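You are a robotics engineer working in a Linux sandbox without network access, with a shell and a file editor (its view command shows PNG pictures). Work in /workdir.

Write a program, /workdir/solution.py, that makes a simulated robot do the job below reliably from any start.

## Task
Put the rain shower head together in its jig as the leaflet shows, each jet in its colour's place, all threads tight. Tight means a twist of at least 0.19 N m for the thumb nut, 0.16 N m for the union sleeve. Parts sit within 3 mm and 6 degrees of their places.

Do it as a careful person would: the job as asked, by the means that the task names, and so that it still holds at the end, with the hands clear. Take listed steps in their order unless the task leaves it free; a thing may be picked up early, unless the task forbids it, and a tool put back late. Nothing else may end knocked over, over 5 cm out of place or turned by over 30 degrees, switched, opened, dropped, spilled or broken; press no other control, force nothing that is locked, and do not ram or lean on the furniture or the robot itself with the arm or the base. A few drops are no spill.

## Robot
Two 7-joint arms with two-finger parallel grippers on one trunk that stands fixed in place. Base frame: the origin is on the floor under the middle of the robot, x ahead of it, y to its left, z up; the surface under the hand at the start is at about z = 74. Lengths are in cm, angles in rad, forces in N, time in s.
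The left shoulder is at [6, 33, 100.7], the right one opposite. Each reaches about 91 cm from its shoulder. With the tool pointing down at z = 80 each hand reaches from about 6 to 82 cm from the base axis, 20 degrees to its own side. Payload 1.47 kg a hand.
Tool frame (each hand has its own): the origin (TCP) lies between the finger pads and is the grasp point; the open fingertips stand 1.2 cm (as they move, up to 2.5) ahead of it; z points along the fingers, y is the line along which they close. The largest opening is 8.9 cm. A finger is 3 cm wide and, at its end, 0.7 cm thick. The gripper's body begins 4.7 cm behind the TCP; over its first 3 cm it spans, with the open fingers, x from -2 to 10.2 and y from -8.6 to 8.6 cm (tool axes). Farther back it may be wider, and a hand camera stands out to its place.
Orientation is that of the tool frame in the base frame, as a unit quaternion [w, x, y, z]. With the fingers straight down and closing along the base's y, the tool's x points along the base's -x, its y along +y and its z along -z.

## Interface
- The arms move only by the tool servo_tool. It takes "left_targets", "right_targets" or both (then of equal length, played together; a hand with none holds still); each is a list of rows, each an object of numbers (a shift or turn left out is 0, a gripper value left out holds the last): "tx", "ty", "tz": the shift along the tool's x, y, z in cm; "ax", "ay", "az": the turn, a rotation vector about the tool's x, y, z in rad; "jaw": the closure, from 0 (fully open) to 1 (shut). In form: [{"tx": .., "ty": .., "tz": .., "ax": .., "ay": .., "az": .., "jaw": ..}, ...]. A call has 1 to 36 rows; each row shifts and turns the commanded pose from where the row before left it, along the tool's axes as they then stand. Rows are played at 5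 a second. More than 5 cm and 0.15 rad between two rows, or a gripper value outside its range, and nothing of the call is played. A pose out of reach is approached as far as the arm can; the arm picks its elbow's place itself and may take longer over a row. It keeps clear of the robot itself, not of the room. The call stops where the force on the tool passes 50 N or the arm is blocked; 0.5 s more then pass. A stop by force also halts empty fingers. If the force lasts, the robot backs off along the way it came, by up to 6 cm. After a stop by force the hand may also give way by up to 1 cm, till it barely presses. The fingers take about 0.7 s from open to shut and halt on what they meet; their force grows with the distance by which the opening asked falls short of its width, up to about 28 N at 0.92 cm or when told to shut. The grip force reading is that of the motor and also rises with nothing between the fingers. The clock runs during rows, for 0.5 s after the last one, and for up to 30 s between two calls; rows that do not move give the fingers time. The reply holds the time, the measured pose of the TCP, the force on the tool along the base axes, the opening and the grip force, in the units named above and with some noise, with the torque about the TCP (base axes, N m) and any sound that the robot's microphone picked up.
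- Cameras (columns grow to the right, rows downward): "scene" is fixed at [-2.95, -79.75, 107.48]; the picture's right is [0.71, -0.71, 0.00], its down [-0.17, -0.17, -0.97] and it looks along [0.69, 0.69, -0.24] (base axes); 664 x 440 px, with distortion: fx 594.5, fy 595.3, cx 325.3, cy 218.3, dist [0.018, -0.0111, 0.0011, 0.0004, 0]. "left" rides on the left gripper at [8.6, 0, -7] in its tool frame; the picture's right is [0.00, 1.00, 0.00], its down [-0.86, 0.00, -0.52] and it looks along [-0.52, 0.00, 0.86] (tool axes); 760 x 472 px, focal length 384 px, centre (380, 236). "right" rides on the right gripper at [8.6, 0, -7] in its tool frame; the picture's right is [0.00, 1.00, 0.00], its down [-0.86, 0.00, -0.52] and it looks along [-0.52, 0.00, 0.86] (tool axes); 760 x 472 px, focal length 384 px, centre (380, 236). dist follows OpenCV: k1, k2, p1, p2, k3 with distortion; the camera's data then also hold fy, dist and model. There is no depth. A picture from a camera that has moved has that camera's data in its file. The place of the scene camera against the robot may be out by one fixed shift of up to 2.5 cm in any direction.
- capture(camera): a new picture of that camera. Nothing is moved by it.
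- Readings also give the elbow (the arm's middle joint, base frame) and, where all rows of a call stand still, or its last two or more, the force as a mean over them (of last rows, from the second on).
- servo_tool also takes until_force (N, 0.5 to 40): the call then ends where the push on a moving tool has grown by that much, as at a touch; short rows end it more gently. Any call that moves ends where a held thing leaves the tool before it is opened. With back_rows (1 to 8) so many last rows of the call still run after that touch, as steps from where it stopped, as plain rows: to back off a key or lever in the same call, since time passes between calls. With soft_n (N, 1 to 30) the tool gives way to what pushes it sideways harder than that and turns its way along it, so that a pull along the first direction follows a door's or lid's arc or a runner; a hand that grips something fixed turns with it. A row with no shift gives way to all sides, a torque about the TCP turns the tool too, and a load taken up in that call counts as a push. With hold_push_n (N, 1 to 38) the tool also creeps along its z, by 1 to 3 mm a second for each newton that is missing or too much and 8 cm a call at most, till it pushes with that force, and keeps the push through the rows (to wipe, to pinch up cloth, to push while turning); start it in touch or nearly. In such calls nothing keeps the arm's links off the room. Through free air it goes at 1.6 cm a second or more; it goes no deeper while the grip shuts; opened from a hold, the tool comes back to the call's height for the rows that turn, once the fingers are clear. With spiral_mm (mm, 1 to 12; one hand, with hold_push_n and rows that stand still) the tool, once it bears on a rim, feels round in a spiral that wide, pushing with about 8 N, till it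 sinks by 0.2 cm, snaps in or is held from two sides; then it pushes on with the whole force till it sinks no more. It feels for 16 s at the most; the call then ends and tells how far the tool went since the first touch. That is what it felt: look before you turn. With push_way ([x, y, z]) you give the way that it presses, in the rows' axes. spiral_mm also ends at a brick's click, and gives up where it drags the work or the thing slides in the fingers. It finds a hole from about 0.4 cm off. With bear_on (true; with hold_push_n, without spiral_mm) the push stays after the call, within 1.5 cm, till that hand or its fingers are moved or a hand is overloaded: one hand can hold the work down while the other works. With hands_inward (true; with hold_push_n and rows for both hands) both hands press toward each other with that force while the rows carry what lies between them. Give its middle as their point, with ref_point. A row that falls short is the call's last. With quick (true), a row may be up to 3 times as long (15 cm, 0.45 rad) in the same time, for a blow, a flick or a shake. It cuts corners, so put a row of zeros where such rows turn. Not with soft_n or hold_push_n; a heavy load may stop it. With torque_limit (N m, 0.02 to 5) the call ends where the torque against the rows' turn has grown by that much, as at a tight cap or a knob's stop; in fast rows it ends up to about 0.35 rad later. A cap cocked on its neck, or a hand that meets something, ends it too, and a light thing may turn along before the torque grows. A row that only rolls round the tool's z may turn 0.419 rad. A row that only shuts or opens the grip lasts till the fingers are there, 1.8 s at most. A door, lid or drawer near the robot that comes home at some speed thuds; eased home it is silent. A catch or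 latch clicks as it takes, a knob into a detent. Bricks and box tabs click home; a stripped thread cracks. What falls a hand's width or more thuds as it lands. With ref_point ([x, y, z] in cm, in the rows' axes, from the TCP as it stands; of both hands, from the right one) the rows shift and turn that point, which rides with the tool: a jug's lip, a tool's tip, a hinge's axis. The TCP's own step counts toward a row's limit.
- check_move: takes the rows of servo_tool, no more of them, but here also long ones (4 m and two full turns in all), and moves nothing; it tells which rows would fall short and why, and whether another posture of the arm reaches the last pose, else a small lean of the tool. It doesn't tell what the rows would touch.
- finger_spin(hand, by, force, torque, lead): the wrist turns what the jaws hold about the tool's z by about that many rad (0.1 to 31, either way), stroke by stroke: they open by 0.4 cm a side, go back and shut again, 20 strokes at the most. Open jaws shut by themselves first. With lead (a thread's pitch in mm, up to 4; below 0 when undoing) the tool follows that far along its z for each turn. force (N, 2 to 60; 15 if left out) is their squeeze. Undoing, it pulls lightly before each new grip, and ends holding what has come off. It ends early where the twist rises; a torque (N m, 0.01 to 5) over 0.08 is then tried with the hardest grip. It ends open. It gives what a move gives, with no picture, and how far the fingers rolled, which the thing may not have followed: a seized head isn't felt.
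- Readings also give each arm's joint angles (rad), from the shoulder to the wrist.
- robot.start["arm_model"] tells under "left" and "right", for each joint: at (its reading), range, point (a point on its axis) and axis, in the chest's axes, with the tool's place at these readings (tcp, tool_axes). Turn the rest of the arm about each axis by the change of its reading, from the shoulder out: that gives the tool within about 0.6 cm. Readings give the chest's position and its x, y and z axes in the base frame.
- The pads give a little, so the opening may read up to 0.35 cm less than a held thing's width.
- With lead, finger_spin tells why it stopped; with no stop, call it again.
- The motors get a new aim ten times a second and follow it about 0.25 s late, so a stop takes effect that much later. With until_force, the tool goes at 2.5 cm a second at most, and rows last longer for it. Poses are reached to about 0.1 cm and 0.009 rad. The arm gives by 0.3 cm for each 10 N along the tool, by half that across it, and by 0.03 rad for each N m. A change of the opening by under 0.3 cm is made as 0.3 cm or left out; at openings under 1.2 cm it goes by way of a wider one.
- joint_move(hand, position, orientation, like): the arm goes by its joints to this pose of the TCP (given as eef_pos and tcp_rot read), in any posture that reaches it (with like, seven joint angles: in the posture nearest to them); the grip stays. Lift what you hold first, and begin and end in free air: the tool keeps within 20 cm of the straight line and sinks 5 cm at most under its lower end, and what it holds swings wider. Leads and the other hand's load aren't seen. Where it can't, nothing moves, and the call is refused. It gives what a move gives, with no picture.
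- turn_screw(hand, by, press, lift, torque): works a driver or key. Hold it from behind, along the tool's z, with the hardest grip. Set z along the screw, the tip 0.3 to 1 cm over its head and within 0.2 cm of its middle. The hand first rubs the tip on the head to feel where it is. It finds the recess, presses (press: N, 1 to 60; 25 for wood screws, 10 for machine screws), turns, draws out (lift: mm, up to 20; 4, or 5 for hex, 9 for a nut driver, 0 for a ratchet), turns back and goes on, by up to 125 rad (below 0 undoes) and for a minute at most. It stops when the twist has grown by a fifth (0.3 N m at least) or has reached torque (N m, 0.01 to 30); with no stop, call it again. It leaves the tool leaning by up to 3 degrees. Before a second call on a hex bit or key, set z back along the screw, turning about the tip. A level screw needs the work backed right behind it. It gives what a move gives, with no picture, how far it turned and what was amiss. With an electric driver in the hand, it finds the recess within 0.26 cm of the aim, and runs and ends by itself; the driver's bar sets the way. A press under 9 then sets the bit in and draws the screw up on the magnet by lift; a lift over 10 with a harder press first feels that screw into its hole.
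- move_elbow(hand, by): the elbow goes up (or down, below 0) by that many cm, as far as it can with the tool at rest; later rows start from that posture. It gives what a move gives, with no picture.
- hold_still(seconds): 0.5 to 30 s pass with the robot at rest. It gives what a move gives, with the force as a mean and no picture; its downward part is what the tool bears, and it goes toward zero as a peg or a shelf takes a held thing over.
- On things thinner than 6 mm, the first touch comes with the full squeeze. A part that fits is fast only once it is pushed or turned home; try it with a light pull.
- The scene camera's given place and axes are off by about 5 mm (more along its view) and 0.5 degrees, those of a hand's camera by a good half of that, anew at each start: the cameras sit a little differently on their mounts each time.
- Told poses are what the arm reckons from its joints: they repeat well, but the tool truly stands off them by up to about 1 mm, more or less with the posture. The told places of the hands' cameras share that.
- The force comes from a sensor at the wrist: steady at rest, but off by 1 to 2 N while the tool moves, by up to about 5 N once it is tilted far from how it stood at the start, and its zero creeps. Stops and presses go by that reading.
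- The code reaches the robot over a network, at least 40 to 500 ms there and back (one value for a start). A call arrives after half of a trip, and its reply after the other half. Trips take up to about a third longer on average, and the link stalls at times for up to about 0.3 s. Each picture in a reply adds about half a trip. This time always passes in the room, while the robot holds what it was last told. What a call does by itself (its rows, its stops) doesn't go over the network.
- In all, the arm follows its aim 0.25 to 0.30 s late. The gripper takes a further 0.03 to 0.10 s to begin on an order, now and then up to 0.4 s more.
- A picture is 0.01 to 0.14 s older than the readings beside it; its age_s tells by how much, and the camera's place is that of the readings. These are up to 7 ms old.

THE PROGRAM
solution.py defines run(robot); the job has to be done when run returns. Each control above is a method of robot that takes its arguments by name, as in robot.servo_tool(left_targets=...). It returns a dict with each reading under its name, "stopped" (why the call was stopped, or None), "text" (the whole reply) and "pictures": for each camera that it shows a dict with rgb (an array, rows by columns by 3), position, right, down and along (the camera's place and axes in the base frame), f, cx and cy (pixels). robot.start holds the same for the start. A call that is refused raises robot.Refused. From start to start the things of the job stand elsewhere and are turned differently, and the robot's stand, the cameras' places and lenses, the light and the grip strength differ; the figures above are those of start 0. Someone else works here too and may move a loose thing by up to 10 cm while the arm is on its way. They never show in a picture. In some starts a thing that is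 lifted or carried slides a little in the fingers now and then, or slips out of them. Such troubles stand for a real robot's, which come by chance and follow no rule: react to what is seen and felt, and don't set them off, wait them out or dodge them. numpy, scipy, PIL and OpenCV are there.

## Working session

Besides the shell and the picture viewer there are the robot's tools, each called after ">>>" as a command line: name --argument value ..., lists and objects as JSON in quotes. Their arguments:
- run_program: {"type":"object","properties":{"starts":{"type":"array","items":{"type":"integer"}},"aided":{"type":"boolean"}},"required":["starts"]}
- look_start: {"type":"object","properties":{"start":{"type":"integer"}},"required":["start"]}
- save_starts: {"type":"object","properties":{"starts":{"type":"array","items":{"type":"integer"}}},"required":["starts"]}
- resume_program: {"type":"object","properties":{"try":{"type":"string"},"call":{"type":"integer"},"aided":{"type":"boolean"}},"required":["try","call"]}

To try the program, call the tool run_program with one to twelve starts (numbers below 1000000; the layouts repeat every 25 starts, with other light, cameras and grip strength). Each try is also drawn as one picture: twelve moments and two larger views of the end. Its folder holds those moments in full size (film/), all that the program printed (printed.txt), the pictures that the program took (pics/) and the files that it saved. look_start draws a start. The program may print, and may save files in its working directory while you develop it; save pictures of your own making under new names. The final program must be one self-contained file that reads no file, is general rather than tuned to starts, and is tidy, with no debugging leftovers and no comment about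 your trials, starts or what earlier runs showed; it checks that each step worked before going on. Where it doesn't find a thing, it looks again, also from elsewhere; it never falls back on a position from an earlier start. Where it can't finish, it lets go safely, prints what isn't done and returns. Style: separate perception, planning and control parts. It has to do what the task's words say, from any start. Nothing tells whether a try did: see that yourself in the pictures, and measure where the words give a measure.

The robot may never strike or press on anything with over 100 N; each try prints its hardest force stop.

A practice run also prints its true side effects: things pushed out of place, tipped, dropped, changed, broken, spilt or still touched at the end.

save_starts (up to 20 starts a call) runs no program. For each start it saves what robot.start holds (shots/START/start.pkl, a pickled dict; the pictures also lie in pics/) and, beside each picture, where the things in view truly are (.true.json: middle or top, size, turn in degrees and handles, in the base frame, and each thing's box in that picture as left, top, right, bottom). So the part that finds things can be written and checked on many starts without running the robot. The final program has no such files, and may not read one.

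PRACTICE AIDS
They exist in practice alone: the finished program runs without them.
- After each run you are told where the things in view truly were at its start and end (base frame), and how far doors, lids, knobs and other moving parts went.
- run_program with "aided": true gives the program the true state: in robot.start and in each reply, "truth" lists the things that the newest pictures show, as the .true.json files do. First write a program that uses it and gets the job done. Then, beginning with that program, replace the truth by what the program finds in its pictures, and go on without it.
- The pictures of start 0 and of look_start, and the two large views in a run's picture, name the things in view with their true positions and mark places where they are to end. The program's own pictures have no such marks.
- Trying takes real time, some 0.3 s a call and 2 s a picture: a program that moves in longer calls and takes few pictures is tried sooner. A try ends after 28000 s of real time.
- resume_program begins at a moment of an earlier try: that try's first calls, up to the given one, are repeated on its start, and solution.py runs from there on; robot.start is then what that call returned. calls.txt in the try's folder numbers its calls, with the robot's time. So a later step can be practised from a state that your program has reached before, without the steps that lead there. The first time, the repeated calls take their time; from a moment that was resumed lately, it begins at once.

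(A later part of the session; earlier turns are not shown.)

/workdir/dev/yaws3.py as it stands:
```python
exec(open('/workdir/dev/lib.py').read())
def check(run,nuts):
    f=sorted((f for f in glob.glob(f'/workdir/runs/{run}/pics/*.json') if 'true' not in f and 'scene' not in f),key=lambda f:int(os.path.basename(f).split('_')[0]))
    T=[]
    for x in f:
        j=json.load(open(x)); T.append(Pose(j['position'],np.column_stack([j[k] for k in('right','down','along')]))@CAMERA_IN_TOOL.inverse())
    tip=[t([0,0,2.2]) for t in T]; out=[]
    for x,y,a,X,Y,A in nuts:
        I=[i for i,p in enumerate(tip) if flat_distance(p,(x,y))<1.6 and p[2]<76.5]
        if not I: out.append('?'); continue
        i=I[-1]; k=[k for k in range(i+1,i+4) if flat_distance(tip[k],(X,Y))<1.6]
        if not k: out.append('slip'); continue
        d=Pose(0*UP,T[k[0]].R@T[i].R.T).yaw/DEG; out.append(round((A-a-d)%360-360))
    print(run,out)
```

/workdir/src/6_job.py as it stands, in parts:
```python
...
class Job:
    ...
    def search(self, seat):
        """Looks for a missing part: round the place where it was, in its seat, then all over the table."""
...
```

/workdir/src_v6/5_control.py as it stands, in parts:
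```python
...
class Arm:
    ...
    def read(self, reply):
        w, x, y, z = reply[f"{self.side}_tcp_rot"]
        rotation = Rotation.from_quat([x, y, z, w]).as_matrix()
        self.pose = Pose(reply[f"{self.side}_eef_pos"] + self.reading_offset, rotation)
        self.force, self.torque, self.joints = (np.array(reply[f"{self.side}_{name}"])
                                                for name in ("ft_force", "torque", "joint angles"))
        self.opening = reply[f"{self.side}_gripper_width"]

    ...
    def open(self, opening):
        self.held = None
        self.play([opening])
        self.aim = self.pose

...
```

```bash
cd /workdir && cat src/4_planning.py
```

```text
# =============================================================================
# Planning
# =============================================================================

FINGERS_DOWN = np.diag([1.0, -1.0, -1.0])
WRIST_TO_TCP, WRIST_OFFSET, ARM_REACH = 24.7, 7.6, 63.3
YAW_RANGE = 145 * DEG       # of the wrist, either way from the direction in which the arm points
LEAST_LEAN = -31 * DEG      # beyond it the camera no longer looks down
HAND_BALLS = np.array([[0, -3, -8.5, 3.5], [0, 3, -8.5, 3.5], [0, 0, -13, 5], [0, 0, -19, 5], [0, 0, -25, 5.5],
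                       [5, 0, -9.5, 2], [8.6, -2, -7.6, 2.9], [8.6, 2, -7.6, 2.9]])
GRIP_MARGIN, RELEASE_MARGIN = 1.5, 0.9      # of the opening over a part's width
LOOK_HEIGHT = 5.0
FREE_SPEED, CARRY_SPEED = 4.8, 3.2          # cm a row
TURN_SPEED, ROLL_SPEED = 0.14, 0.41         # rad a row
TRAVEL_LEVEL = TABLE_Z + BALL_JOINT.height + 0.4   # nothing loose on the table is as high
ROLL_RANGE = 16.0           # a part that falls may roll so far
CHANCE = np.random.default_rng(0)


@dataclass
class Thread:
    torque: float           # from which it is tight
    length: float           # how far it draws its part in
    lead: float             # the same for one turn

    def angle(self, length):
        return 2 * np.pi * length / self.lead


@dataclass(eq=False)
class Seat:
    """The place of one part in the shower head."""
    shape: object
    foot: np.ndarray        # in the face plate's frame
    entry: float            # how far it sinks from the first possible touch
    thread: Thread = None
    part: Thing = None      # that has been fitted
    started: bool = False   # whether that has been turned at all
    tight: bool = False
    rounds: int = 0         # in which its thread has been pulled tight
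    attempts: int = 0

    @property
    def done(self):
        return self.part is not None and (self.tight or self.thread is None)

    def pose(self, scene):
        return scene.plate @ Pose(self.foot)

    def holds(self, scene, thing, slack=1.0):
        """Whether the thing is of the right kind and sits in this seat."""
        off = self.pose(scene).inverse() @ thing.pose
        tilt, rise = (15 * DEG, 0.35) if self.thread else (5 * DEG, 0.25) if self.shape in KIT else (1 * DEG, 0.17)
        return (thing.shape is self.shape and np.hypot(*off.p[:2]) < 0.7 and off.tilt < slack * tilt
                and -1 < off.p[2] < slack * rise)


def leaflet_steps():
    """The seats in the order of the leaflet; like parts go in from left to right."""
    spigot_top = RIM_HEIGHT + COVER.height + SPIGOT.height
    limiter = spigot_top - 0.7
    ball = limiter + LIMITER.height - 0.55
    pipe_top, sleeve = ball + BALL_JOINT.height, spigot_top - 0.35
    jets = sorted(zip(JET_FOR_HOLE, HOLES), key=lambda pair: -pair[1][1])
    studs = sorted(STUD_FEET, key=lambda foot: -foot[1])
    return ([Seat(shape, hole - 0.55 * UP, 0.55) for shape, hole in jets]
            + [Seat(SEAL, 0 * UP, STUD.height), Seat(COVER, RIM_HEIGHT * UP, STUD.height - RIM_HEIGHT)]
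            + [Seat(NUT, foot + (STUD.height - 0.55) * UP, 0.55, Thread(0.19, 0.55, 0.08)) for foot in studs]
            + [Seat(LIMITER, limiter * UP, 0.7), Seat(BALL_JOINT, ball * UP, 0.55),
               Seat(SLEEVE, sleeve * UP, pipe_top - sleeve, Thread(0.16, 0.45, 0.15)),
               Seat(FILTER, (pipe_top - 1.03) * UP, 1.03)])


def hand_rotation(yaw, lean, roll=0.0):
    """The tool's axes with the camera toward yaw and the fingers leaning that way from straight down."""
    return Rotation.from_euler("ZYX", [yaw, -lean, roll]).as_matrix() @ FINGERS_DOWN


def hand_angles(pose, shoulder):
    """Yaw, lean and roll of a tool pose; the yaw runs on through the wrist's whole range."""
    yaw, pitch, roll = Rotation.from_matrix(pose.R @ FINGERS_DOWN).as_euler("ZYX")
    outward = bearing(pose.p - shoulder)
    return np.array([outward + wrap(yaw - outward), -pitch, roll])


def between(start, goal, shoulder, shares):
    """Tool poses on the way from start to goal that keep the wrist within its range."""
    a, b = hand_angles(start, shoulder), hand_angles(goal, shoulder)
    return [Pose(start.p + share * (goal.p - start.p), hand_rotation(*(a + share * (b - a)))) for share in shares]


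def reach_cost(shoulder, pose, strain=0.0):
    """0 where the arm holds the tool pose with ease, infinite where it can't. A strain of 1 uses up the reserves."""
    joint = pose.p - WRIST_TO_TCP * pose.axis - shoulder
    wrist = joint - WRIST_OFFSET * unit(joint - (joint @ pose.axis) * pose.axis)
    twist = abs(wrap(pose.yaw - bearing(pose.p - shoulder)))
    lowest = shoulder[2] + joint[2] - WRIST_OFFSET * np.sin(pose.tilt)
    if (np.linalg.norm(wrist) > ARM_REACH + 0.7 * strain or np.hypot(*wrist[:2]) < 14 - 4 * strain
            or twist > YAW_RANGE + 15 * DEG * strain or lowest < TABLE_Z + 7):
        return np.inf
    crossing = max(0, -pose.p[1] * np.sign(shoulder[1]))
    return 1.5 * ramp(np.linalg.norm(wrist), ARM_REACH - 4, ARM_REACH) ** 2 + (twist / YAW_RANGE) ** 2 + crossing / 40


def hand_balls(opening):
    """Points with radii, in the tool frame, that cover the underside of the hand."""
    finger = [(x, y, 0) for x in (-1.5, -0.75, 0, 0.75, 1.5) for y in (0, 0.7)]
    finger += [(x, y, back) for x in (-1.5, 1.5) for y in (0, 0.7) for back in (1, 2, 3)]
    finger += [(x, 1.35, back) for x in (-0.6, 0.6) for back in (0.8, 2, 3.2)]
    finger += [(x, y, back) for x in (-1.9, 0, 1.9) for y, back in ((0, 4.1), (1.4, 4.2), (2.8, 5.8), (4.2, 7.5))]
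    x, y, back = np.array(finger).T
    return np.vstack([np.column_stack([x, side * (opening / 2 + y), fingertip(opening) - back, 0 * x])
                      for side in (-1, 1)] + [HAND_BALLS])


def part_balls(held):
    """The same for the underside of a held part."""
    shape = held.shape
    if shape in KIT:
        points = [circle(r, z) for r, *ends in shape.sections for z in ends]
    else:
        points = [square(half, 0)[::2] for half in ((shape.half, 6, 4, 2) if shape is COVER else (shape.half,))]
    return np.insert(held.pose(np.vstack(points)[:, :3]), 3, 0, axis=1)


class Room:
    """The free space round the things of a scene."""

    def __init__(self, scene, without=()):
        self.scene, self.blocks = scene, scene.blocks(without)

    def clearance(self, pose, balls):
        """The least gap of the balls at pose. Heights are well known, so gaps in height count fourfold."""
        points, radii = pose(balls[:, :3]), balls[:, 3:]
        near = self.blocks[plan_distance(pose.p[None], self.blocks)[0] < 20]
        over = 4 * (points[:, 2:] - radii - near[:, 6])
        gaps = np.maximum(plan_distance(points, near) - radii, over)
        return min(gaps.min(initial=np.inf), 4 * (points[:, 2:] - radii - TABLE_Z).min(),
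                   (self.scene.leaflet_distance(points) - 1.3 * radii[:, 0]).min())

    def cost(self, shoulder, pose, balls):
        """How awkward it is to bring the hand down to pose; infinite where it can't be done."""
        cost = max(reach_cost(shoulder, pose), reach_cost(shoulder, pose.raised(8)))
        if cost == np.inf or hand_angles(pose, shoulder)[1] < LEAST_LEAN:
            return np.inf
        gap = self.clearance(pose, balls)
        cost += 3 * sum(np.linalg.norm(pose.p - other.p) < 3 and np.linalg.norm(pose.R - other.R) < 0.3
                        for other in self.scene.tried)
        return cost + 2.5 * ramp(gap, 0.8, 0.15) ** 2 + self.scene.variety * CHANCE.random() if gap > 0.15 else np.inf

    def lift_clear(self, pose, balls):
        while self.clearance(pose.raised(-0.6), balls) < 0.8:
            pose = pose.raised(0.5)
        return pose

    def route(self, shoulder, start, goal, balls):
        """The corners of a low way from start to goal that passes over everything, or None."""
        ends = [pose.raised(max(0, TRAVEL_LEVEL - (pose(balls[:, :3])[:, 2] - balls[:, 3]).min()))
                for pose in (start, goal)]
        lowest = min(end.p[2] for end in ends)
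        ways = sorted(itertools.product(np.arange(0, 26, 1.0), (0, 10, 20)), key=lambda way: way[0] + 0.7 * way[1])
        for rise, retreat in ways:
            tops = [end.raised(max(0, lowest + rise - end.p[2])) for end in ends]
            way = [tops[0], *(top.shifted([-retreat, 0, 0]) for top in tops if retreat), tops[1]]
            if all(self._passable(shoulder, a, b, balls) for a, b in zip(way, way[1:])):
                return way + [goal]
        return None

    def _passable(self, shoulder, start, goal, balls):
        swing = abs(hand_angles(start, shoulder) - hand_angles(goal, shoulder)).sum()
        steps = int(np.linalg.norm(goal.p - start.p) / 1.5 + swing / 0.15) + 2
        return all(reach_cost(shoulder, pose, 1.0) < np.inf and self.clearance(pose.raised(-1.0), balls) > 1.2
                   for pose in between(start, goal, shoulder, np.linspace(0, 1, steps)))


def pinch(point, under, rotation, width):
    """The tool pose that takes point between the pads, their lowest corner this far under it."""
    lean = np.arcsin(rotation[2, 0])
    sin, cos = abs(np.sin(lean)) + 1e-9, np.cos(lean)
    inset = np.clip((under - 0.15 * cos) / sin, 0.25, 1.5 - 0.6 * ramp(abs(lean), 0, 25 * DEG))
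    depth = min((under - inset * sin) / cos, 1.0)
    return Pose(point - rotation @ [np.sign(lean) * (inset - 1.5), 0, fingertip(width) - depth], rotation)


@dataclass
class Move:
    """A way to take a part with one arm and put it somewhere."""
    cost: float
    arm: object
    pick: Pose
    place: Pose
    width: float


YAWS = np.arange(-180, 180, 15) * DEG


def pinch_points(thing, floor):
    """Yields each point at which a round part can be pinched, how far under it the pads reach, and the width."""
    shape, pose, hold = thing.shape, thing.pose, thing.shape.hold
    if pose.tilt < 35 * DEG:
        yield pose(hold.pinch * UP), hold.pinch - hold.lowest, hold.width
        return
    for radius, z0, z1 in shape.sections:
        point = pose(UP * (hold.pinch if z0 < hold.pinch < z1 else (z0 + z1) / 2))
        wider = [pose(z * UP)[2] + np.sqrt(r ** 2 - radius ** 2) * np.sin(pose.tilt)
                 for r, *ends in shape.sections if r > radius for z in ends]
        free = point[2] - max([floor, *wider]) - 0.17
        if free > 0.12:
            yield from ((point, under, 2 * radius) for under in set(np.clip([0.35, 1.1], 0, max(free, 0.2))))


def grips(thing, floor, leans):
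    """Yields the tool poses in which the thing can be gripped, each with the width between the pads and a cost."""
    shape, pose, hold = thing.shape, thing.pose, thing.shape.hold
    if shape in KIT:
        yaws = YAWS + (0 if thing.upright else bearing(pose.axis))
        for (point, under, width), yaw, lean in itertools.product(pinch_points(thing, floor), yaws, leans):
            skew = abs(pose.axis @ heading(yaw + 90 * DEG))
            if skew * max(shape.height, 2) < 1.05:
                yield pinch(point, under, hand_rotation(yaw, lean), width), width, 8 * skew + 1.1 - under
        return
    places = [(0 * UP, yaw) for yaw in YAWS]
    if shape is SEAL:
        places = [(SEAL_WALL * heading(wall), wall + side) for wall in YAWS[::6] for side in (-90 * DEG, 90 * DEG)]
    for (point, yaw), lean in itertools.product(places, leans):
        tool = pinch(point + hold.pinch * UP, hold.pinch - hold.lowest, hand_rotation(yaw, lean), hold.width)
        yield pose @ tool, hold.width, 0


def as_held(thing, tool):
    """The thing in the frame of a tool that grips it: the pads turn its axis into their plane."""
    pose = tool.inverse() @ thing.pose
    squaring = unit(np.cross([0, 1, 0], pose.axis)) * np.arcsin(pose.axis[1])
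    return Thing(thing.shape, pose.turned(squaring, [0, 0, 2.0]))


def set_down(held, middle, yaw, tilt=0.0):
    """The tool pose, its camera toward yaw, that has the held part's middle at middle and its top
    leaning that way by tilt."""
    up = held.pose.axis
    sideways = unit(np.array([0, -1.0, 0]) + up[1] * up)
    R = turn(yaw * UP) @ turn([0, tilt, 0]) @ np.array([np.cross(sideways, up), sideways, up])
    return Pose(middle - R @ held.middle, R)


def seated_poses(held, goal):
    """The tool poses that have the held part at goal, or turned there in a way that makes no difference."""
    if held.shape in KIT:
        return [set_down(held, goal(held.shape.middle), yaw) for yaw in YAWS]
    return [goal.turned(quarter * 90 * DEG * UP, goal.p) @ held.pose.inverse() for quarter in range(4)]


def aligned(held, tool, goal):
    """The tool pose next to tool that has the held part at goal."""
    if held.shape in KIT:
        return set_down(held, goal(held.shape.middle), bearing(np.cross(UP, tool.R[:, 1])))
    return max(seated_poses(held, goal), key=lambda pose: np.trace(pose.R.T @ tool.R))


def hook_poses(held, place):
    """The way in for the seal frame, which shrinks in a grip: tipped, its far wall goes
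    down behind the far studs, is drawn against them, and is laid level round all four."""
    seal = place @ held.pose
    across = place.R[:, 1] * np.sign(place.R[:, 1] @ (seal.p - place.p))
    wall = seal.p - SEAL_WALL * across
    tipped = place.turned(7 * DEG * np.cross(UP, across), wall)
    over = STUD.height + 0.35
    return [tipped.raised(over + 2.5).shifted(3.5 * across), tipped.raised(over).shifted(3.5 * across),
            tipped.raised(over), place.raised(1.3)]


def pick_options(room, arms, thing, leans):
    """Yields cost, arm, tool pose, width and the part as held, for each way to pick the thing up."""
    for (pose, width, cost), arm in itertools.product(grips(thing, room.scene.floor_at(thing.middle), leans), arms):
        cost += room.cost(arm.shoulder, pose, hand_balls(width + GRIP_MARGIN))
        if cost < np.inf:
            yield cost, arm, pose, width, as_held(thing, pose)


def cheapest_picks(room, arms, thing, leans):
    """Of the picks that leave the part alike in the same hand, the cheapest."""
    picks = {}
    for option in sorted(pick_options(room, arms, thing, leans), key=lambda option: option[0]):
        _, arm, _, _, held = option
        attitude = held.pose.axis if thing.shape in KIT else held.pose.R.ravel()
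        picks.setdefault((arm, *np.round(attitude * 20 + 0.25)), option)
    return list(picks.values())


def plan_fitting(scene, arms, thing, seat):
    """The best move that takes the thing straight to its seat, or None."""
    room, moves = Room(scene, [thing]), []
    righting = thing.shape in (BALL_JOINT, FILTER) and thing.pose.tilt > 35 * DEG
    if not (righting or thing.upright):
        return None
    leans = np.array([-28, -20, -10, 0] if righting else [0, 10, 20, 28, 36]) * DEG
    for cost, arm, pick, width, held in cheapest_picks(room, arms, thing, leans):
        balls = hand_balls(width + RELEASE_MARGIN)
        for place in seated_poses(held, seat.pose(scene)):
            if thing.shape is SEAL and room.clearance(hook_poses(held, place)[1], part_balls(held)) < 0.2:
                continue
            total = cost + room.cost(arm.shoulder, place, balls) + abs(np.pi - place.tilt) / (30 * DEG)
            moves.append(Move(total, arm, pick, place, width))
    return cheapest(moves)


def cheapest(moves):
    return min((move for move in moves if move.cost < np.inf), key=lambda move: move.cost, default=None)


def plan_inland(scene, arm, view):
    """The corners of a low way over bare table that takes a part, just gripped, away from the table's edge;
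    none where that gains nothing."""
    room, start = Room(scene), arm.pose.raised(0.9)
    balls = np.vstack([hand_balls(arm.opening), part_balls(arm.held)])
    least_gap = min(1.2, room.clearance(start, balls))

    def safety(pose):
        return min(scene.from_edge(pose(arm.held.middle)), ROLL_RANGE) - 0.3 * flat_distance(pose.p, start.p)

    ends = []
    for yaw in YAWS:
        for step in range(1, 11):
            pose = start.shifted(step * heading(yaw))
            ahead = xyz(*pose(arm.held.middle)[:2], TABLE_Z) + 2.5 * heading(yaw + np.linspace(-1.2, 1.2, 25))
            if (room.clearance(pose, balls) < least_gap or reach_cost(arm.shoulder, pose.raised(8)) == np.inf
                    or view.shows_something(ahead)):
                break
            if safety(pose) > safety(start) + 1:
                ends.append(pose)
    return [start, max(ends, key=lambda end: safety(end) + min(room.clearance(end, balls), 2.5))] if ends else []


def free_spots(room, shape, near):
    """A few bare places on the table with room for the shape, turned one way or another, the handiest first."""
    scene = room.scene
    size = shape.height / 2 + 2.5 if shape in KIT else shape.half + 1.2
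    inland = scene.inland[::3, ::3]
    on_table = inland > size + (3 if shape in KIT else 1)
    cells = xyz(MAP_X, MAP_Y, TABLE_Z)[::3, ::3][on_table]
    gap = np.minimum(plan_distance(cells, room.blocks).min(1), scene.leaflet_distance(cells) - 3) - size
    cost = np.linalg.norm(cells[:, :2] - near[:2], axis=1) - 4 * np.minimum(gap, 4)
    cost += 3 * np.maximum(0, np.hypot(cells[:, 0], abs(cells[:, 1]) - 33) - 75)
    cost += 1.2 * np.maximum(0, 0.75 * ROLL_RANGE - inland[on_table])
    chosen = []
    for cell in cells[gap > 0][np.argsort(cost[gap > 0])]:
        if len(chosen) < 6 and all(flat_distance(cell, other) > 9 for other in chosen):
            chosen.append(cell)
    return chosen


def release_cost(shape, tilt):
    """How unwelcome it is to let a part go on the table at this tilt: least where it falls on its foot."""
    if shape not in KIT or tilt <= shape.steady:
        return 4 * tilt
    rest = min((*shape.rests, np.pi), key=lambda rest: abs(rest - tilt))
    return 3 + 3 * rest + 8 * abs(tilt - rest)


def plan_release(room, picks, spots):
    """The best move that begins with one of the picks and leaves the part at one of the spots, or None."""
    options = [(pick[0] + release_cost(pick[4].shape, abs(tilt)) + 0.4 * rank, pick, spot, tilt)
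               for pick in picks for rank, spot in enumerate(spots)
               for tilt in (np.arange(-180, 180, 4) * DEG if pick[4].shape in KIT else [0.0])
               if set_down(pick[4], spot, 0, tilt).tilt > 120 * DEG]
    moves = [Move(np.inf, *[None] * 4)]
    for cost, (_, arm, pick, width, held), spot, tilt in sorted(options, key=lambda option: option[0]):
        if cost > min(move.cost for move in moves):
            break
        depth = held.shape.depth(abs(tilt)) if held.shape in KIT else held.shape.middle[2]
        for yaw in YAWS[::2]:
            place = set_down(held, spot + depth * UP, yaw, tilt)
            toward_robot = max(0, -np.sin(tilt) * np.cos(yaw))
            more = room.cost(arm.shoulder, place, hand_balls(width + GRIP_MARGIN)) + toward_robot
            if held.shape not in KIT and room.clearance(place.raised(0.3), part_balls(held)) < 0.8:
                continue
            moves.append(Move(cost + more, arm, pick, place, width))
        moves = [min(moves, key=lambda move: move.cost)]
    return cheapest(moves)


def plan_put_down(scene, arm):
    """The best move that leaves the held part on the table, or None."""
    room = Room(scene)
    spots = free_spots(room, arm.held.shape, np.array([52, arm.pose.p[1] + 15 * arm.sign]))
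    return plan_release(room, [(0, arm, arm.pose, arm.opening, arm.held)], spots)


def plan_regrip(scene, arms, thing, seat):
    """The best move that leaves the thing on the table in a handier place or attitude, or None."""
    room = Room(scene, [thing])
    spots = free_spots(room, thing.shape, np.array([52, 0.5 * seat.pose(scene).p[1] + 0.6 * thing.middle[1]]))
    picks = cheapest_picks(room, arms, thing, np.array([-28, -15, 0, 15, 30, 42, 54]) * DEG)
    return plan_release(room, [(cost + np.pi - pose.tilt, arm, pose, *rest) for cost, arm, pose, *rest in picks], spots)


def plan_nudge(scene, arms, thing, seat):
    """The best push with shut fingers, or None: one that makes the seal frame drop off
    the rim into its seat, or one that brings a small part to where there is more room."""
    room, others = Room(scene), Room(scene, [thing])
    if thing.shape in KIT:
        ways, half = heading(YAWS[::2]), max(thing.shape.radius, thing.shape.height / 2)
    else:
        downhill = bearing(thing.pose.axis)
        ways, half = [heading(downhill - wrap(downhill - seat.pose(scene).yaw, 90 * DEG))], thing.shape.half
    moves = []
    for way, arm, yaw, lean, rise in itertools.product(ways, arms, YAWS[::6], (0, 15 * DEG, 30 * DEG), (0.2, 0.8)):
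        start = pinch(thing.middle - (half + 2.2) * way + rise * UP, 0.3, hand_rotation(bearing(way) + yaw, lean), 0)
        end = start.shifted(3.5 * way)
        gain = min(others.clearance(Pose(thing.middle + 2 * way), np.zeros((1, 4))), 3)
        if thing.shape in KIT:
            gain -= 2 * sum(others.clearance(start.shifted(step * way), hand_balls(0)) < 0.1 for step in (1, 2, 3))
        cost = room.cost(arm.shoulder, start, hand_balls(0)) + reach_cost(arm.shoulder, end) + lean + rise - gain
        moves.append(Move(cost, arm, start, end, 0))
    return cheapest(moves)


@dataclass
class Stroke:
    """How an arm turns a threaded part: from the first yaw, clockwise, to the last."""
    merit: float
    arm: object
    lean: float
    first: float
    last: float

    def pose(self, thing, yaw):
        """The tool pose at this yaw; it sinks a little along the stroke, as the thread does."""
        hold = thing.shape.hold
        point = thing.pose.p + (hold.pinch + 0.3 - 0.013 * (self.first - yaw)) * UP
        return pinch(point, hold.pinch - hold.lowest, hand_rotation(yaw, self.lean), hold.width)

    def arc(self, thing, start, end):
        """Tool poses, a row apart, from one yaw to another."""
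        count = int(abs(end - start) / (TURN_SPEED if self.lean else ROLL_SPEED)) + 2
        return [self.pose(thing, yaw) for yaw in np.linspace(start, end, count)]


def plan_stroke(scene, arms, thing):
    """The stroke that turns the thing fast and with ease, or None."""
    in_line = [other for other in scene.built if other.shape in KIT and flat_distance(other.middle, thing.middle) < 1]
    room, balls, strokes = Room(scene, in_line), hand_balls(thing.shape.hold.width + RELEASE_MARGIN), []
    for arm, lean in itertools.product(arms, np.array([0, 12, 20, 28, 36, 44]) * DEG):
        yaws = bearing(thing.pose.p - arm.shoulder) + np.arange(140, -141, -10) * DEG * (0.5 if lean else 1)
        poses = [Stroke(0, arm, lean, yaw, yaw).pose(thing, yaw) for yaw in yaws]
        usable = [reach_cost(arm.shoulder, pose.shifted(1.5 * unit(pose.p - arm.shoulder))) < np.inf
                  and room.clearance(pose, balls) > 0.5 for pose in poses]
        for ok, run in itertools.groupby(zip(usable, yaws), key=lambda pair: pair[0]):
            run = [yaw for _, yaw in run]
            sweep = run[0] - run[-1]
            if ok and sweep > 25 * DEG:
                pace = sweep / (5 + sweep * (3 if lean else 1))
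                ease = 1 - 0.7 * lean - flat_distance(arm.shoulder, thing.pose.p) / 400
                strokes.append(Stroke(pace * ease, arm, lean, run[0], run[-1]))
    return max(strokes, key=lambda stroke: stroke.merit, default=None)


def sighting(tool, point, height=0.0):
    """The tool pose, shifted level, from which the camera shows point in its middle column,
    this far (in focal lengths) over the picture's middle."""
    camera = tool @ CAMERA_IN_TOOL
    ray = camera.R @ [0, -height, 1]
    return tool.shifted(point - camera.p - ray * (point[2] - camera.p[2]) / ray[2])


def viewpoints(scene, arm, point, height, count):
    """Up to count tool poses, this high over point, that show it aslant from sides as different as can be."""
    room, balls = Room(scene), hand_balls(0)
    poses = [sighting(Pose(point + height * UP, hand_rotation(yaw, lean * DEG)), point, 0.15)
             for yaw in YAWS[::2] for lean in (-18, 0, 15, 30, 45)]
    options = [(room.cost(arm.shoulder, pose, balls), pose) for pose in poses if room.clearance(pose, balls) > 1.5]
    options = [(cost, pose, unit(pose(CAMERA_IN_TOOL.p) - point)) for cost, pose in options if cost < np.inf]
    chosen = []
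    while options and len(chosen) < count:
        def worth(option):
            spread = [np.linalg.norm(option[2] - other[2]) + 0.3 * abs(wrap(option[1].yaw - other[1].yaw))
                      + 0.6 * abs(option[1].R[2, 0] - other[1].R[2, 0])
                      for other in chosen]
            return min(spread, default=0) + 0.5 * np.hypot(*option[2][:2]) - 0.3 * option[0]
        chosen.append(options.pop(int(np.argmax([worth(option) for option in options]))))
    return sorted((pose for _, pose, _ in chosen), key=lambda pose: hand_angles(pose, arm.shoulder)[0])
```

```bash
cd /workdir && cat > /tmp/y31.py <<'E'
exec(open('/workdir/dev/yaws3.py').read())
check('031_start506',[(54.4,8.3,85,78.2,13.2,-89),(55.0,2.4,-44,65.6,13.3,133)])
check('031_start508',[(43.5,-38.3,-121,73.0,-4.4,133),(45.2,10.3,111,60.5,8.3,-79)])
check('031_start509',[(62.8,11.9,94,68.0,3.4,-106),(75.7,-0.1,-144,55.4,3.3,28)])
check('031_start510',[(55.5,-37.4,-66,78.0,0.7,105),(50.6,17.9,-11,78.0,13.3,159)])
check('031_start511',[(80.4,-11.9,-32,60.4,-9.4,122),(49.0,-7.4,-150,60.4,3.2,18)])
check('031_start512',[(46.2,-0.5,104,60.6,13.4,-45),(52.5,0.8,-97,73.2,13.3,89)])
check('031_start513',[(53.2,-14.0,89,78.1,0.7,-92),(60.8,-6.0,102,65.6,13.4,-47)])
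check('031_start514',[(48.8,4.4,-121,73.0,3.2,50),(55.9,-23.3,55,60.4,3.2,-123)])
check('031_start515',[(55.7,-1.1,86,73.1,8.2,-121),(51.5,-26.3,106,60.5,8.3,-80)])
check('031_start516',[(56.3,-20.5,14,78.0,-1.7,-160),(82.4,-20.9,2,65.4,-1.7,-157)])
check('031_start518',[(86.2,0.7,41,78.0,13.4,-127),(57.9,-7.1,59,65.4,13.4,-93)])
check('031_start523',[(44.1,-11.2,81,45.6,8.3,-130),(33.2,-10.6,90,58.2,8.2,-81)])
E
python /tmp/y31.py; for r in 506 513; do ls runs/031_start$r/pics | grep png | tail -45 | tr '\n' ' '; echo; done; grep -v "servo_tool$\|capture$\|joint_move$" runs/031_start506/calls.txt | head
```

```text
031_start506 [-189, -198]
031_start508 [-196, -190]
031_start509 [-185, -189]
031_start510 [-220, -191]
031_start511 [-191, -192]
031_start512 [-179, -189]
031_start513 [-181, -179]
031_start514 [-189, -193]
031_start515 [-192, -186]
031_start516 [-189, -190]
031_start518 ['slip', -197]
031_start523 [-196, -186]
211_right.png 215_right.png 218_right.png 229_right.png 234_left.png 238_left.png 241_left.png 250_left.png 257_right.png 261_right.png 265_right.png 268_right.png 279_right.png 288_left.png 294_left.png 298_left.png 302_left.png 305_left.png 309_left.png 312_left.png 322_left.png 325_left.png 329_left.png 333_left.png 342_left.png 345_left.png 348_left.png 601_left.png 605_left.png 609_left.png 617_left.png 620_left.png 623_left.png 677_right.png 681_right.png 685_right.png 694_right.png 698_left.png 701_left.png 787_right.png 791_right.png 795_right.png 804_right.png 808_left.png 811_left.png 
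338_right.png 343_right.png 350_right.png 355_right.png 360_right.png 363_right.png 366_right.png 370_right.png 373_right.png 383_right.png 391_left.png 397_left.png 401_left.png 404_left.png 407_left.png 412_left.png 415_left.png 422_left.png 430_left.png 433_left.png 438_left.png 441_left.png 451_left.png 454_left.png 457_left.png 562_left.png 566_left.png 569_left.png 578_left.png 581_left.png 584_left.png 644_right.png 648_right.png 651_right.png 659_right.png 663_left.png 666_left.png 746_right.png 750_right.png 754_right.png 763_right.png 767_left.png 770_left.png 989_left.png 992_left.png 
```

```bash
cd /workdir && for r in 506 513; do ls runs/031_start$r/pics | grep png | sort -n | awk -F_ '$1>740' | tr '\n' ' '; echo; done; awk '{d=$2-p; p=$2; if ($1>=805 && $1<=1010) printf "%d:%.1f%s ", $1, d, ($4=="servo_tool"?"":substr($4,1,1))}' runs/031_start506/calls.txt; echo; echo; awk '{d=$2-p; p=$2; if ($1>=765 && $1<=1030) printf "%d:%.1f%s ", $1, d, ($4=="servo_tool"?"":substr($4,1,1))}' runs/031_start513/calls.txt; ls runs/031_start506/film
```

```text
787_right.png 791_right.png 795_right.png 804_right.png 808_left.png 811_left.png 1077_left.png 1080_left.png 1107_left.png 1110_left.png 1127_left.png 1130_left.png 1153_left.png 1156_left.png 1175_left.png 1178_left.png 1216_left.png 1219_left.png 1235_left.png 1238_left.png 1257_right.png 1261_right.png 1265_right.png 1275_right.png 1278_right.png 1282_right.png 1285_right.png 1294_right.png 1297_right.png 1301_right.png 1305_right.png 1315_right.png 1319_left.png 1322_left.png 1412_left.png 1415_left.png 1440_right.png 1444_right.png 1448_right.png 1457_right.png 
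746_right.png 750_right.png 754_right.png 763_right.png 767_left.png 770_left.png 989_left.png 992_left.png 1019_left.png 1022_left.png 1041_left.png 1044_left.png 1116_left.png 1119_left.png 1137_left.png 1141_left.png 1174_left.png 1177_left.png 1217_left.png 1220_left.png 1259_right.png 1263_right.png 1267_right.png 1276_right.png 1279_right.png 1283_right.png 1287_right.png 1296_right.png 1300_left.png 1304_left.png 1309_left.png 1318_left.png 1321_left.png 1324_left.png 1389_left.png 1392_left.png 1417_right.png 1421_right.png 1424_right.png 1433_right.png 
805:1.1 806:1.1 807:1.0 808:1.1 809:1.6 810:1.9 811:3.6 812:4.0 813:4.1 814:3.4 815:1.7 816:1.0 817:1.0 818:1.1 819:1.0 820:1.0 821:1.2 822:1.0 823:1.3 824:1.0 825:1.2 826:1.0 827:1.1 828:1.0 829:1.1 830:1.1 831:1.7 832:1.7 833:4.1 834:3.5 835:1.4 836:1.0 837:1.1 838:1.0 839:1.1 840:1.1 841:1.0 842:1.0 843:1.1 844:1.0 845:1.1 846:1.0 847:1.1 848:1.0 849:1.1 850:1.0 851:1.7 852:1.6 853:4.1 854:3.5 855:1.6 856:1.1 857:1.0 858:1.1 859:1.0 860:1.1 861:1.0 862:1.2 863:1.0 864:1.1 865:1.0 866:1.1 867:1.0 868:1.1 869:1.0 870:1.0 871:1.7 872:1.9 873:3.6 874:3.9 875:1.6 876:1.1 877:1.1 878:1.1 879:1.0 880:1.1 881:1.0 882:1.1 883:1.0 884:1.1 885:1.0 886:1.1 887:1.0 888:1.0 889:1.1 890:1.0 891:1.7 892:1.6 893:2.4 894:2.1 895:1.6 896:1.1 897:1.1 898:1.0 899:1.1 900:1.0 901:1.0 902:1.1 903:1.1 904:1.0 905:1.1 906:1.0 907:1.1 908:1.0 909:1.1 910:1.0 911:1.7 912:2.4 913:3.1 914:2.8 915:1.7 916:1.1 917:1.0 918:1.1 919:1.1 920:1.0 921:1.1 922:1.0 923:1.1 924:1.0 925:1.1 926:1.0 927:1.1 928:1.0 929:1.1 930:1.0 931:1.7 932:1.6 933:3.8 934:3.5 935:1.6 936:1.1 937:1.0 938:1.1 939:1.0 940:1.1 941:1.1 942:1.0 943:1.0 944:1.1 945:1.0 946:1.0 947:1.1 948:1.1 949:1.2 950:1.0 951:1.3 952:1.8 953:3.6 954:4.1 955:1.4 956:1.1 957:1.0 958:1.0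 959:1.1 960:1.0 961:1.0 962:1.2 963:1.0 964:1.1 965:1.0 966:1.1 967:1.1 968:1.0 969:1.0 970:1.1 971:1.7 972:1.6 973:3.7 974:3.8 975:1.7 976:1.0 977:1.1 978:1.0 979:1.1 980:1.0 981:1.1 982:1.0 983:1.0 984:1.2 985:1.1 986:1.1 987:1.1 988:1.0 989:1.1 990:1.1 991:1.6 992:1.8 993:3.8 994:3.6 995:1.6 996:1.1 997:1.0 998:1.1 999:1.0 1000:1.1 1001:1.1 1002:1.0 1003:1.1 1004:2.5 1005:1.3 1006:1.2 1007:1.4 1008:3.9 1009:4.1 1010:1.0 

765:0.9 766:0.8 767:1.0 768:1.8 769:1.1 770:2.9 771:2.5 772:1.4 773:0.9 774:0.8 775:0.9 776:0.8 777:1.5 778:1.2 779:4.5 780:3.2 781:1.5 782:0.9 783:0.8 784:0.9 785:0.8 786:1.5 787:1.1 788:2.7 789:2.4 790:1.5 791:0.9 792:0.8 793:0.9 794:0.9 795:1.4 796:1.3 797:3.4 798:3.8 799:2.3 800:1.8 801:1.5 802:0.8 803:0.9 804:0.9 805:0.8 806:1.5 807:1.1 808:2.4 809:2.0 810:1.5 811:0.8 812:0.9 813:0.8 814:0.9 815:1.5 816:1.2 817:3.4 818:2.6 819:1.5 820:0.8 821:0.9 822:0.9 823:0.8 824:1.1 825:1.0 826:3.5 827:4.1 828:3.8 829:3.3 830:3.9 831:3.7 832:3.5 833:3.8 834:3.4 835:3.5 836:2.0 837:1.7 838:1.2 839:0.9 840:0.9 841:0.8 842:0.9 843:1.4 844:1.2 845:3.5 846:3.5 847:3.4 848:3.4 849:3.5 850:3.2 851:3.5 852:3.3 853:3.4 854:3.7 855:1.4 856:1.4 857:1.3 858:0.9 859:0.8 860:0.9 861:0.9 862:1.4 863:1.3 864:3.4 865:3.7 866:3.4 867:3.4 868:3.5 869:3.8 870:1.2 871:1.5 872:1.2 873:0.9 874:0.8 875:0.9 876:0.9 877:0.8 878:0.9 879:0.8 880:0.9 881:0.9 882:0.8 883:0.9 884:0.9 885:0.9 886:0.9 887:0.8 888:1.5 889:1.5 890:1.1 891:1.6 892:1.2 893:0.9 894:0.8 895:0.9 896:0.9 897:0.8 898:0.9 899:0.8 900:0.9 901:0.8 902:0.9 903:0.9 904:0.8 905:0.9 906:0.8 907:0.9 908:1.1 909:1.6 910:3.4 911:3.8 912:2.7 913:2.2 914:1.5 915:0.8 916:0.9 917:0.8 918:0.9 919:0.8 920:0.9 921:0.8 922:0.9 923:0.8 924:0.9 925:0.8 926:1.0 927:2.2 928:1.1 929:1.0 930:1.3 931:3.6 932:3.9 933:0.9 934:0.1c 935:3.2 936:0.8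 937:0.1c 938:3.0 939:1.3 940:0.8 941:0.8 942:0.9 943:1.0 944:0.8 945:0.9 946:0.9 947:0.8 948:0.9 949:0.8 950:0.9 951:0.8 952:0.9 953:0.9 954:0.8 955:0.9 956:0.8 957:0.9 958:0.8 959:1.0 960:1.0 961:1.7 962:2.1 963:0.8 964:0.2c 965:3.7 966:0.9 967:0.1c 968:3.0 969:1.8 970:1.4 971:0.9 972:1.0 973:1.7 974:1.5 975:0.8 976:0.9 977:0.8 978:0.9 979:0.9 980:0.8 981:1.0 982:1.1 983:1.6 984:2.2 985:0.8 986:0.2c 987:4.5 988:0.9 989:0.0c 990:3.0 991:1.3 992:1.5 993:0.9 994:0.8 995:0.9 996:0.8 997:1.1 998:0.9 999:0.8 1000:0.9 1001:0.9 1002:0.8 1003:0.9 1004:0.8 1005:0.8 1006:0.9 1007:0.8 1008:0.9 1009:0.9 1010:0.9 1011:0.8 1012:0.9 1013:0.8 1014:0.9 1015:0.8 1016:0.9 1017:0.9 1018:0.8 1019:0.9 1020:0.8 1021:0.9 1022:0.8 1023:0.9 1024:0.9 1025:1.1 1026:1.0 1027:1.5 1028:0.8 1029:0.9 1030:0.8 00_0s.png
01_59s.png
02_153s.png
03_240s.png
04_375s.png
05_580s.png
06_892s.png
07_1105s.png
08_1362s.png
09_1677s.png
10_2290s.png
11_2567s.png
```

View /workdir/runs/031_start506/film.png

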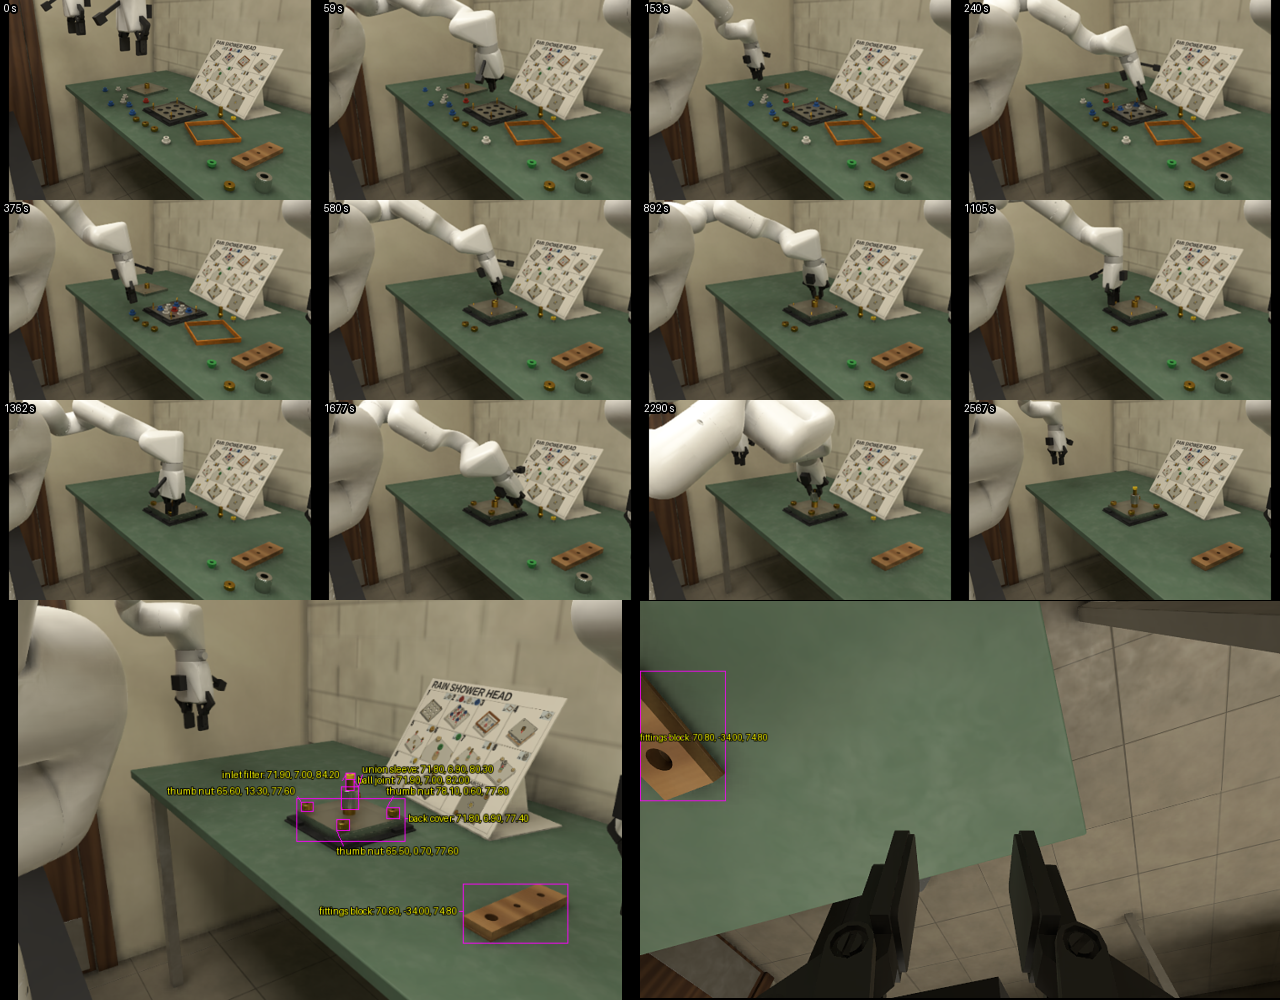

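```bash
cd /workdir && cat src/9_dev.py; ls runs | grep "^029\|^028"; cat build.sh
```

```text
# ---------------- development wrapper ----------------
import sys, time, pickle, traceback
np.set_printoptions(precision=2, suppress=True, linewidth=200)
class Dev: call=0; t=0; truth=[]; crops=[]; fits=[]; quiet=False; job=None
def _f(v): return '['+' '.join(f'{x:.2f}' for x in np.ravel(v))+']'
def _who():
    return '/'.join([f.name for f in traceback.extract_stack() if f.name in vars(Job) and f.name not in('run','bring','follow_route','run_down','look_round')][-2:])
class Spy:
    def __init__(s, robot): s.r=robot; s.start=robot.start; s.Refused=robot.Refused
    def __getattr__(s, name):
        def call(**kw):
            r=getattr(s.r,name)(**kw); Dev.call+=1; Dev.t=r.get('t',Dev.t); Dev.truth=r.get('truth',Dev.truth)
            if name!='capture':
                h=kw.get('hand') or ('left' if 'left_targets' in kw else 'right'); rows=kw.get(h+'_targets',[])
                a=[a for a in Dev.job.arms if a.side==h][0]; a.read(r)
                o={k:v for k,v in kw.items() if not k.endswith('targets') and k not in('push_way','like','orientation')}
                print(f'  #{Dev.call} {Dev.t} {_who()} {h[0]} n{len(rows)}',o or '',_f(a.pose.p),np.round(hand_angles(a.pose,a.shoulder)[:2]/DEG).astype(int),'F',a.force,'Tz',a.torque[2],'w',a.opening,r[h+'_gripper_force'],'J',a.joints.round(1),('STOP '+r['stopped'].split('): ')[-1][:48]) if r['stopped'] else '',('HEARD '+str(r['heard'])) if r.get('heard') else '',[l[:150] for l in r['text'].split('\n') if 'short' in l] or '')
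            return r
        return call
def _crop(view,shape,pose,label,size=200):
    c=pose(shape.middle); u=view.project(c); d=view.pose.inverse()(c)[2]
    s=size/2/((3.0 if isinstance(shape,Round) else 12)*384/d)
    M=np.array([[s,0,size/2-s*u[0]],[0,s,size/2-s*u[1]]])
    im=(255*(cv2.warpAffine(view.rgb[...,::-1].copy(),M,(size,size)).clip(0,255)/255)**0.7).astype(np.uint8)
    for q in view.outline(shape,pose)[1]@M[:,:2].T+M[:,2]:
        if 0<=q[0]<size-1 and 0<=q[1]<size-1: im[int(q[1]):int(q[1])+2,int(q[0]):int(q[0])+2]=(255,0,255)
    im=im[::-1,::-1].copy(); cv2.putText(im,label,(2,12),0,0.42,(0,0,0),3); cv2.putText(im,label,(2,12),0,0.42,(0,255,255)); return im
def _true(shape,pose):
    c=pose(shape.middle); T=[t for t in Dev.truth if t['name']==shape.name]
    if not T: return ''
    t=min(T,key=lambda t:np.linalg.norm(t['centre']-c)); return f"TRUE-est {_f(t['centre']-c)} tilt {t['tilt']} yaw {t['yaw']}" if np.linalg.norm(t['centre']-c)<25 else ''
def _note(tag,th,views,old=None):
    if views and ('pick' in tag or 'check_hold' in tag):
        for t in Dev.truth:
            if t['name']==th.shape.name and np.linalg.norm(t['centre']-th.middle)<3: tag+=' inhand'+_f(views[0].tool.inverse()(np.array(t['centre'])))
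    print(f' SEE #{Dev.call} {tag} {th.shape.name} {_f(th.pose.p)} tilt {th.pose.tilt/DEG:.1f} yaw {th.pose.yaw/DEG:.1f} score {th.score:.2f}',('d '+_f(th.pose.p-old.p)) if old else '',_true(th.shape,th.pose))
    if views: Dev.crops.append((Dev.call,tag,th.shape.name,cv2.imencode('.jpg',_crop(views[-1],th.shape,th.pose,f'{Dev.call} {tag.split(" ")[0][-10:]} {th.score:.2f}'),[1,92])[1]))
_settle=settle
def settle(shape,pose,views,*a,**k):
    th=_settle(shape,pose,views,*a,**k)
    if not Dev.quiet:
        _note(_who(),th,views,pose); Dev.fits.append((Dev.call,_who(),shape.name,pose.p,pose.R,th.pose.p,th.pose.R,[v.tag for v in views],a))
    return th
_fh=find_held
def find_held(held,view):
    th=_fh(held,view); _note('slid',Thing(th.shape,view.tool@th.pose,th.score),[view],view.tool@held.pose); return th
_vinit=View.__init__
def _vi(s,picture,camera,opening):
    _vinit(s,picture,camera,opening); s.tag=(Dev.call,[a.side for a in Dev.job.arms if a.camera is camera][0],opening); Dev.views.append((s.tag,Dev.truth))
View.__init__=_vi; Dev.views=[]; Dev.stocks=[]
def _spy_scene(name):
    old_f=getattr(Scene,name)
    def f(s,*a):
        views=a[-1]; old=list(s.loose); t=time.process_time(); Dev.quiet=True
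        arg=None if len(a)<2 else a[0].name if name=='leads' else (a[0].shape.name,a[0].pose.p,a[0].pose.R)
        Dev.stocks.append((Dev.call,[v.tag for v in views],s.plate.p,s.plate.R,s.leaflet.p,s.leaflet.R,list(s.clutter),[[(x.shape.name,x.pose.p,x.pose.R) for x in l] for l in(s.loose,s.built)],name,arg))
        r=old_f(s,*a); Dev.quiet=False; cpu=round(time.process_time()-t,1)
        if name=='take_stock':
            for th in s.loose: _note('stock',th,best_views(views,th.middle)[:1])
            print(' STOCK missing',[(k.name,s.missing(k)) for k in(*KIT,SEAL,COVER) if s.missing(k)],'cpu',cpu)
        elif name=='leads': print(f' LEADS #{Dev.call} k{len(Dev.stocks)-1}',[(_f(x.middle),round(x.pose.tilt/DEG),round(x.score,2)) for x in r[:4]],'cpu',cpu,'true',[(t['centre'],t['tilt']) for t in Dev.truth if t['name']==a[0].name])
        else:
            found=r; r=best(r) if r else None
            _note('identify' if r else 'NOTFOUND',r or a[0],views)
            tr=_true(a[0].shape,(r or a[0]).pose).split('yaw')[0].replace('TRUE-est','T')
            print(f'ID k{len(Dev.stocks)-1}',a[0].shape.name,(f'z{r.middle[2]:.1f} t{r.pose.tilt/DEG:.0f} s{r.score:.2f}' if r else 'none'),tr); return found
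        return r
    setattr(Scene,name,f)
for _n in('take_stock','leads','identify'): _spy_scene(_n)
_choose=Job.choose
def _ch(s,seat):
    t=time.process_time(); th,m,pl=_choose(s,seat)
    print(' PLAN' if pl is plan_fitting and th.upright else 'PLAN',pl.__name__[5:],m.arm.side[0],*[np.round(hand_angles(p,m.arm.shoulder)[:2]/DEG).astype(int) for p in(m.pick,m.place)],f'c{m.cost:.1f}'); return th,m,pl
Job.choose=_ch
_jinit=Job.__init__
def _ji(s,robot): _jinit(s,robot); Dev.job=s; experiment(s)
Job.__init__=_ji
def experiment(job): pass
_run=run
def run(robot):
    out=sys.stdout; sys.stdout=open('log.txt','w',buffering=1); t=time.time()
    try: _run(Spy(robot))
    except Exception: traceback.print_exc(file=sys.stdout); print('CRASH',file=out)
    finally:
        print('real',time.time()-t,'cpu',time.process_time())
        pickle.dump(dict(crops=Dev.crops,fits=Dev.fits,views=Dev.views,stocks=Dev.stocks,cams={a.side:(a.camera.mount,a.camera.offset) for a in Dev.job.arms}),open('dev.pkl','wb'))
        print('left',len(Dev.job.to_do),'real',int(time.time()-t),file=out)
_rd=Job.run_down
def _run_down(s,*a):
    r=_rd(s,*a); print('turned',round(r[0],1),r[1]); return r
Job.run_down=_run_down
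_wr=Job.wrench; _tw=Arm.twist
def _twist(s,axis): v=_tw(s,axis); Dev.tw.append((v,s.opening)); return v
Arm.twist=_twist; Dev.tw=[]
def _wrench(*a):
    Dev.tw=[]; r=_wr(*a); z=Dev.tw[-1][0]; b=[v-z for v,_ in Dev.tw[1:-1]] or [0]
    print(' BORE',f'{max(max(b[-6:]),0):.2f}',r[1],f'{r[0]:.2f}',' '.join(f'{(v-z)*100:.0f}/{w*100%100:.0f}' for v,w in Dev.tw[:-1])); return r
Job.wrench=staticmethod(_wrench)
_if=Job.is_fast
def _is_fast(*a):
    Dev.tw=[]; r=_if(*a); z=Dev.tw[0][0]
    print(' BACK',r,' '.join(f'{(z-v)*100:.0f}/{w*100%100:.0f}' for v,w in Dev.tw[1:])); return r
Job.is_fast=staticmethod(_is_fast)
def _guard(name):
    f=getattr(Job,name)
    def g(s,*a):
        try: return f(s,*a)
        except (Trouble,s.robot.Refused): raise
        except Exception as e:
            print(' '+traceback.format_exc().replace('\n','\n ')); Dev.bugs+=1
            if Dev.bugs>4: raise
            raise Trouble('BUG '+repr(e))
    setattr(Job,name,g)
Dev.bugs=0; _guard('bring'); _guard('tighten')
028_start107
029_start107
029_start141
029_start206
029_start208
029_start211
029_start213
029_start214
029_start215
029_start217
029_start218
#!/bin/bash
# usage: build.sh [dev [experiment.py]]
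cd /workdir; cat src/[1-8]_*.py > solution.py
[ -n "$1" ] && cat src/9_dev.py >> solution.py
[ -n "$2" ] && cat src/$2 >> solution.py
python3 -c "import solution" && wc -l solution.py
```

```bash
cd /workdir && cat > /tmp/f.py <<'E'
import re,glob,numpy as np
for d in sorted(glob.glob('runs/029_*')):
    L=[l for l in open(d+'/log.txt') if l.startswith('  #')]
    F=[]
    for l in L:
        m=re.search(r' F \[([^\]]*)\]',l); F.append(np.array(m.group(1).split(),float))
    n=np.linalg.norm(F,axis=1)
    print(d,[(L[i].split()[0],L[i].split()[2],round(n[i])) for i in np.argsort(-n)[:5]])
E
python /tmp/f.py
```

```text
runs/029_start107 [('#720', 'tighten/wrench', 10), ('#482', 'tighten/wrench', 10), ('#721', 'tighten/wrench', 10), ('#723', 'tighten/wrench', 10), ('#722', 'tighten/wrench', 10)]
runs/029_start141 [('#626', 'tighten/wrench', 10), ('#625', 'tighten/wrench', 9), ('#1095', 'tighten/wrench', 9), ('#627', 'tighten/wrench', 9), ('#623', 'tighten/wrench', 9)]
runs/029_start206 [('#1618', 'tighten/wrench', 11), ('#1619', 'tighten/wrench', 11), ('#1617', 'tighten/wrench', 10), ('#1504', 'tighten/wrench', 10), ('#1616', 'tighten/wrench', 10)]
runs/029_start208 [('#855', 'tighten/wrench', 9), ('#854', 'tighten/wrench', 9), ('#1095', 'tighten/wrench', 9), ('#853', 'tighten/wrench', 9), ('#1118', 'insert', 9)]
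runs/029_start211 [('#634', 'tighten/wrench', 12), ('#635', 'tighten/wrench', 11), ('#487', 'tighten/wrench', 9), ('#522', 'tighten/wrench', 9), ('#552', 'tighten/wrench', 9)]
runs/029_start213 [('#1089', 'tighten/wrench', 10), ('#1090', 'tighten/wrench', 10), ('#1359', 'tighten/wrench', 10), ('#1390', 'tighten/wrench', 10), ('#1388', 'tighten/wrench', 9)]
runs/029_start214 [('#870', 'tighten/wrench', 10), ('#1154', 'tighten/wrench', 10), ('#1157', 'tighten/wrench', 9), ('#1156', 'tighten/wrench', 9), ('#1153', 'tighten/wrench', 9)]
runs/029_start215 [('#620', 'tighten/wrench', 9), ('#376', 'tighten/wrench', 9), ('#677', 'tighten/wrench', 9), ('#835', 'tighten/wrench', 9), ('#377', 'tighten/wrench', 9)]
runs/029_start217 [('#694', 'tighten/wrench', 9), ('#695', 'tighten/wrench', 9), ('#693', 'tighten/wrench', 9), ('#858', 'tighten/wrench', 8), ('#1095', 'insert', 8)]
runs/029_start218 [('#1342', 'tighten/is_fast', 15), ('#85', 'insert', 10), ('#437', 'tighten/wrench', 9), ('#439', 'tighten/wrench', 9), ('#1491', 'tighten/wrench', 9)]
```

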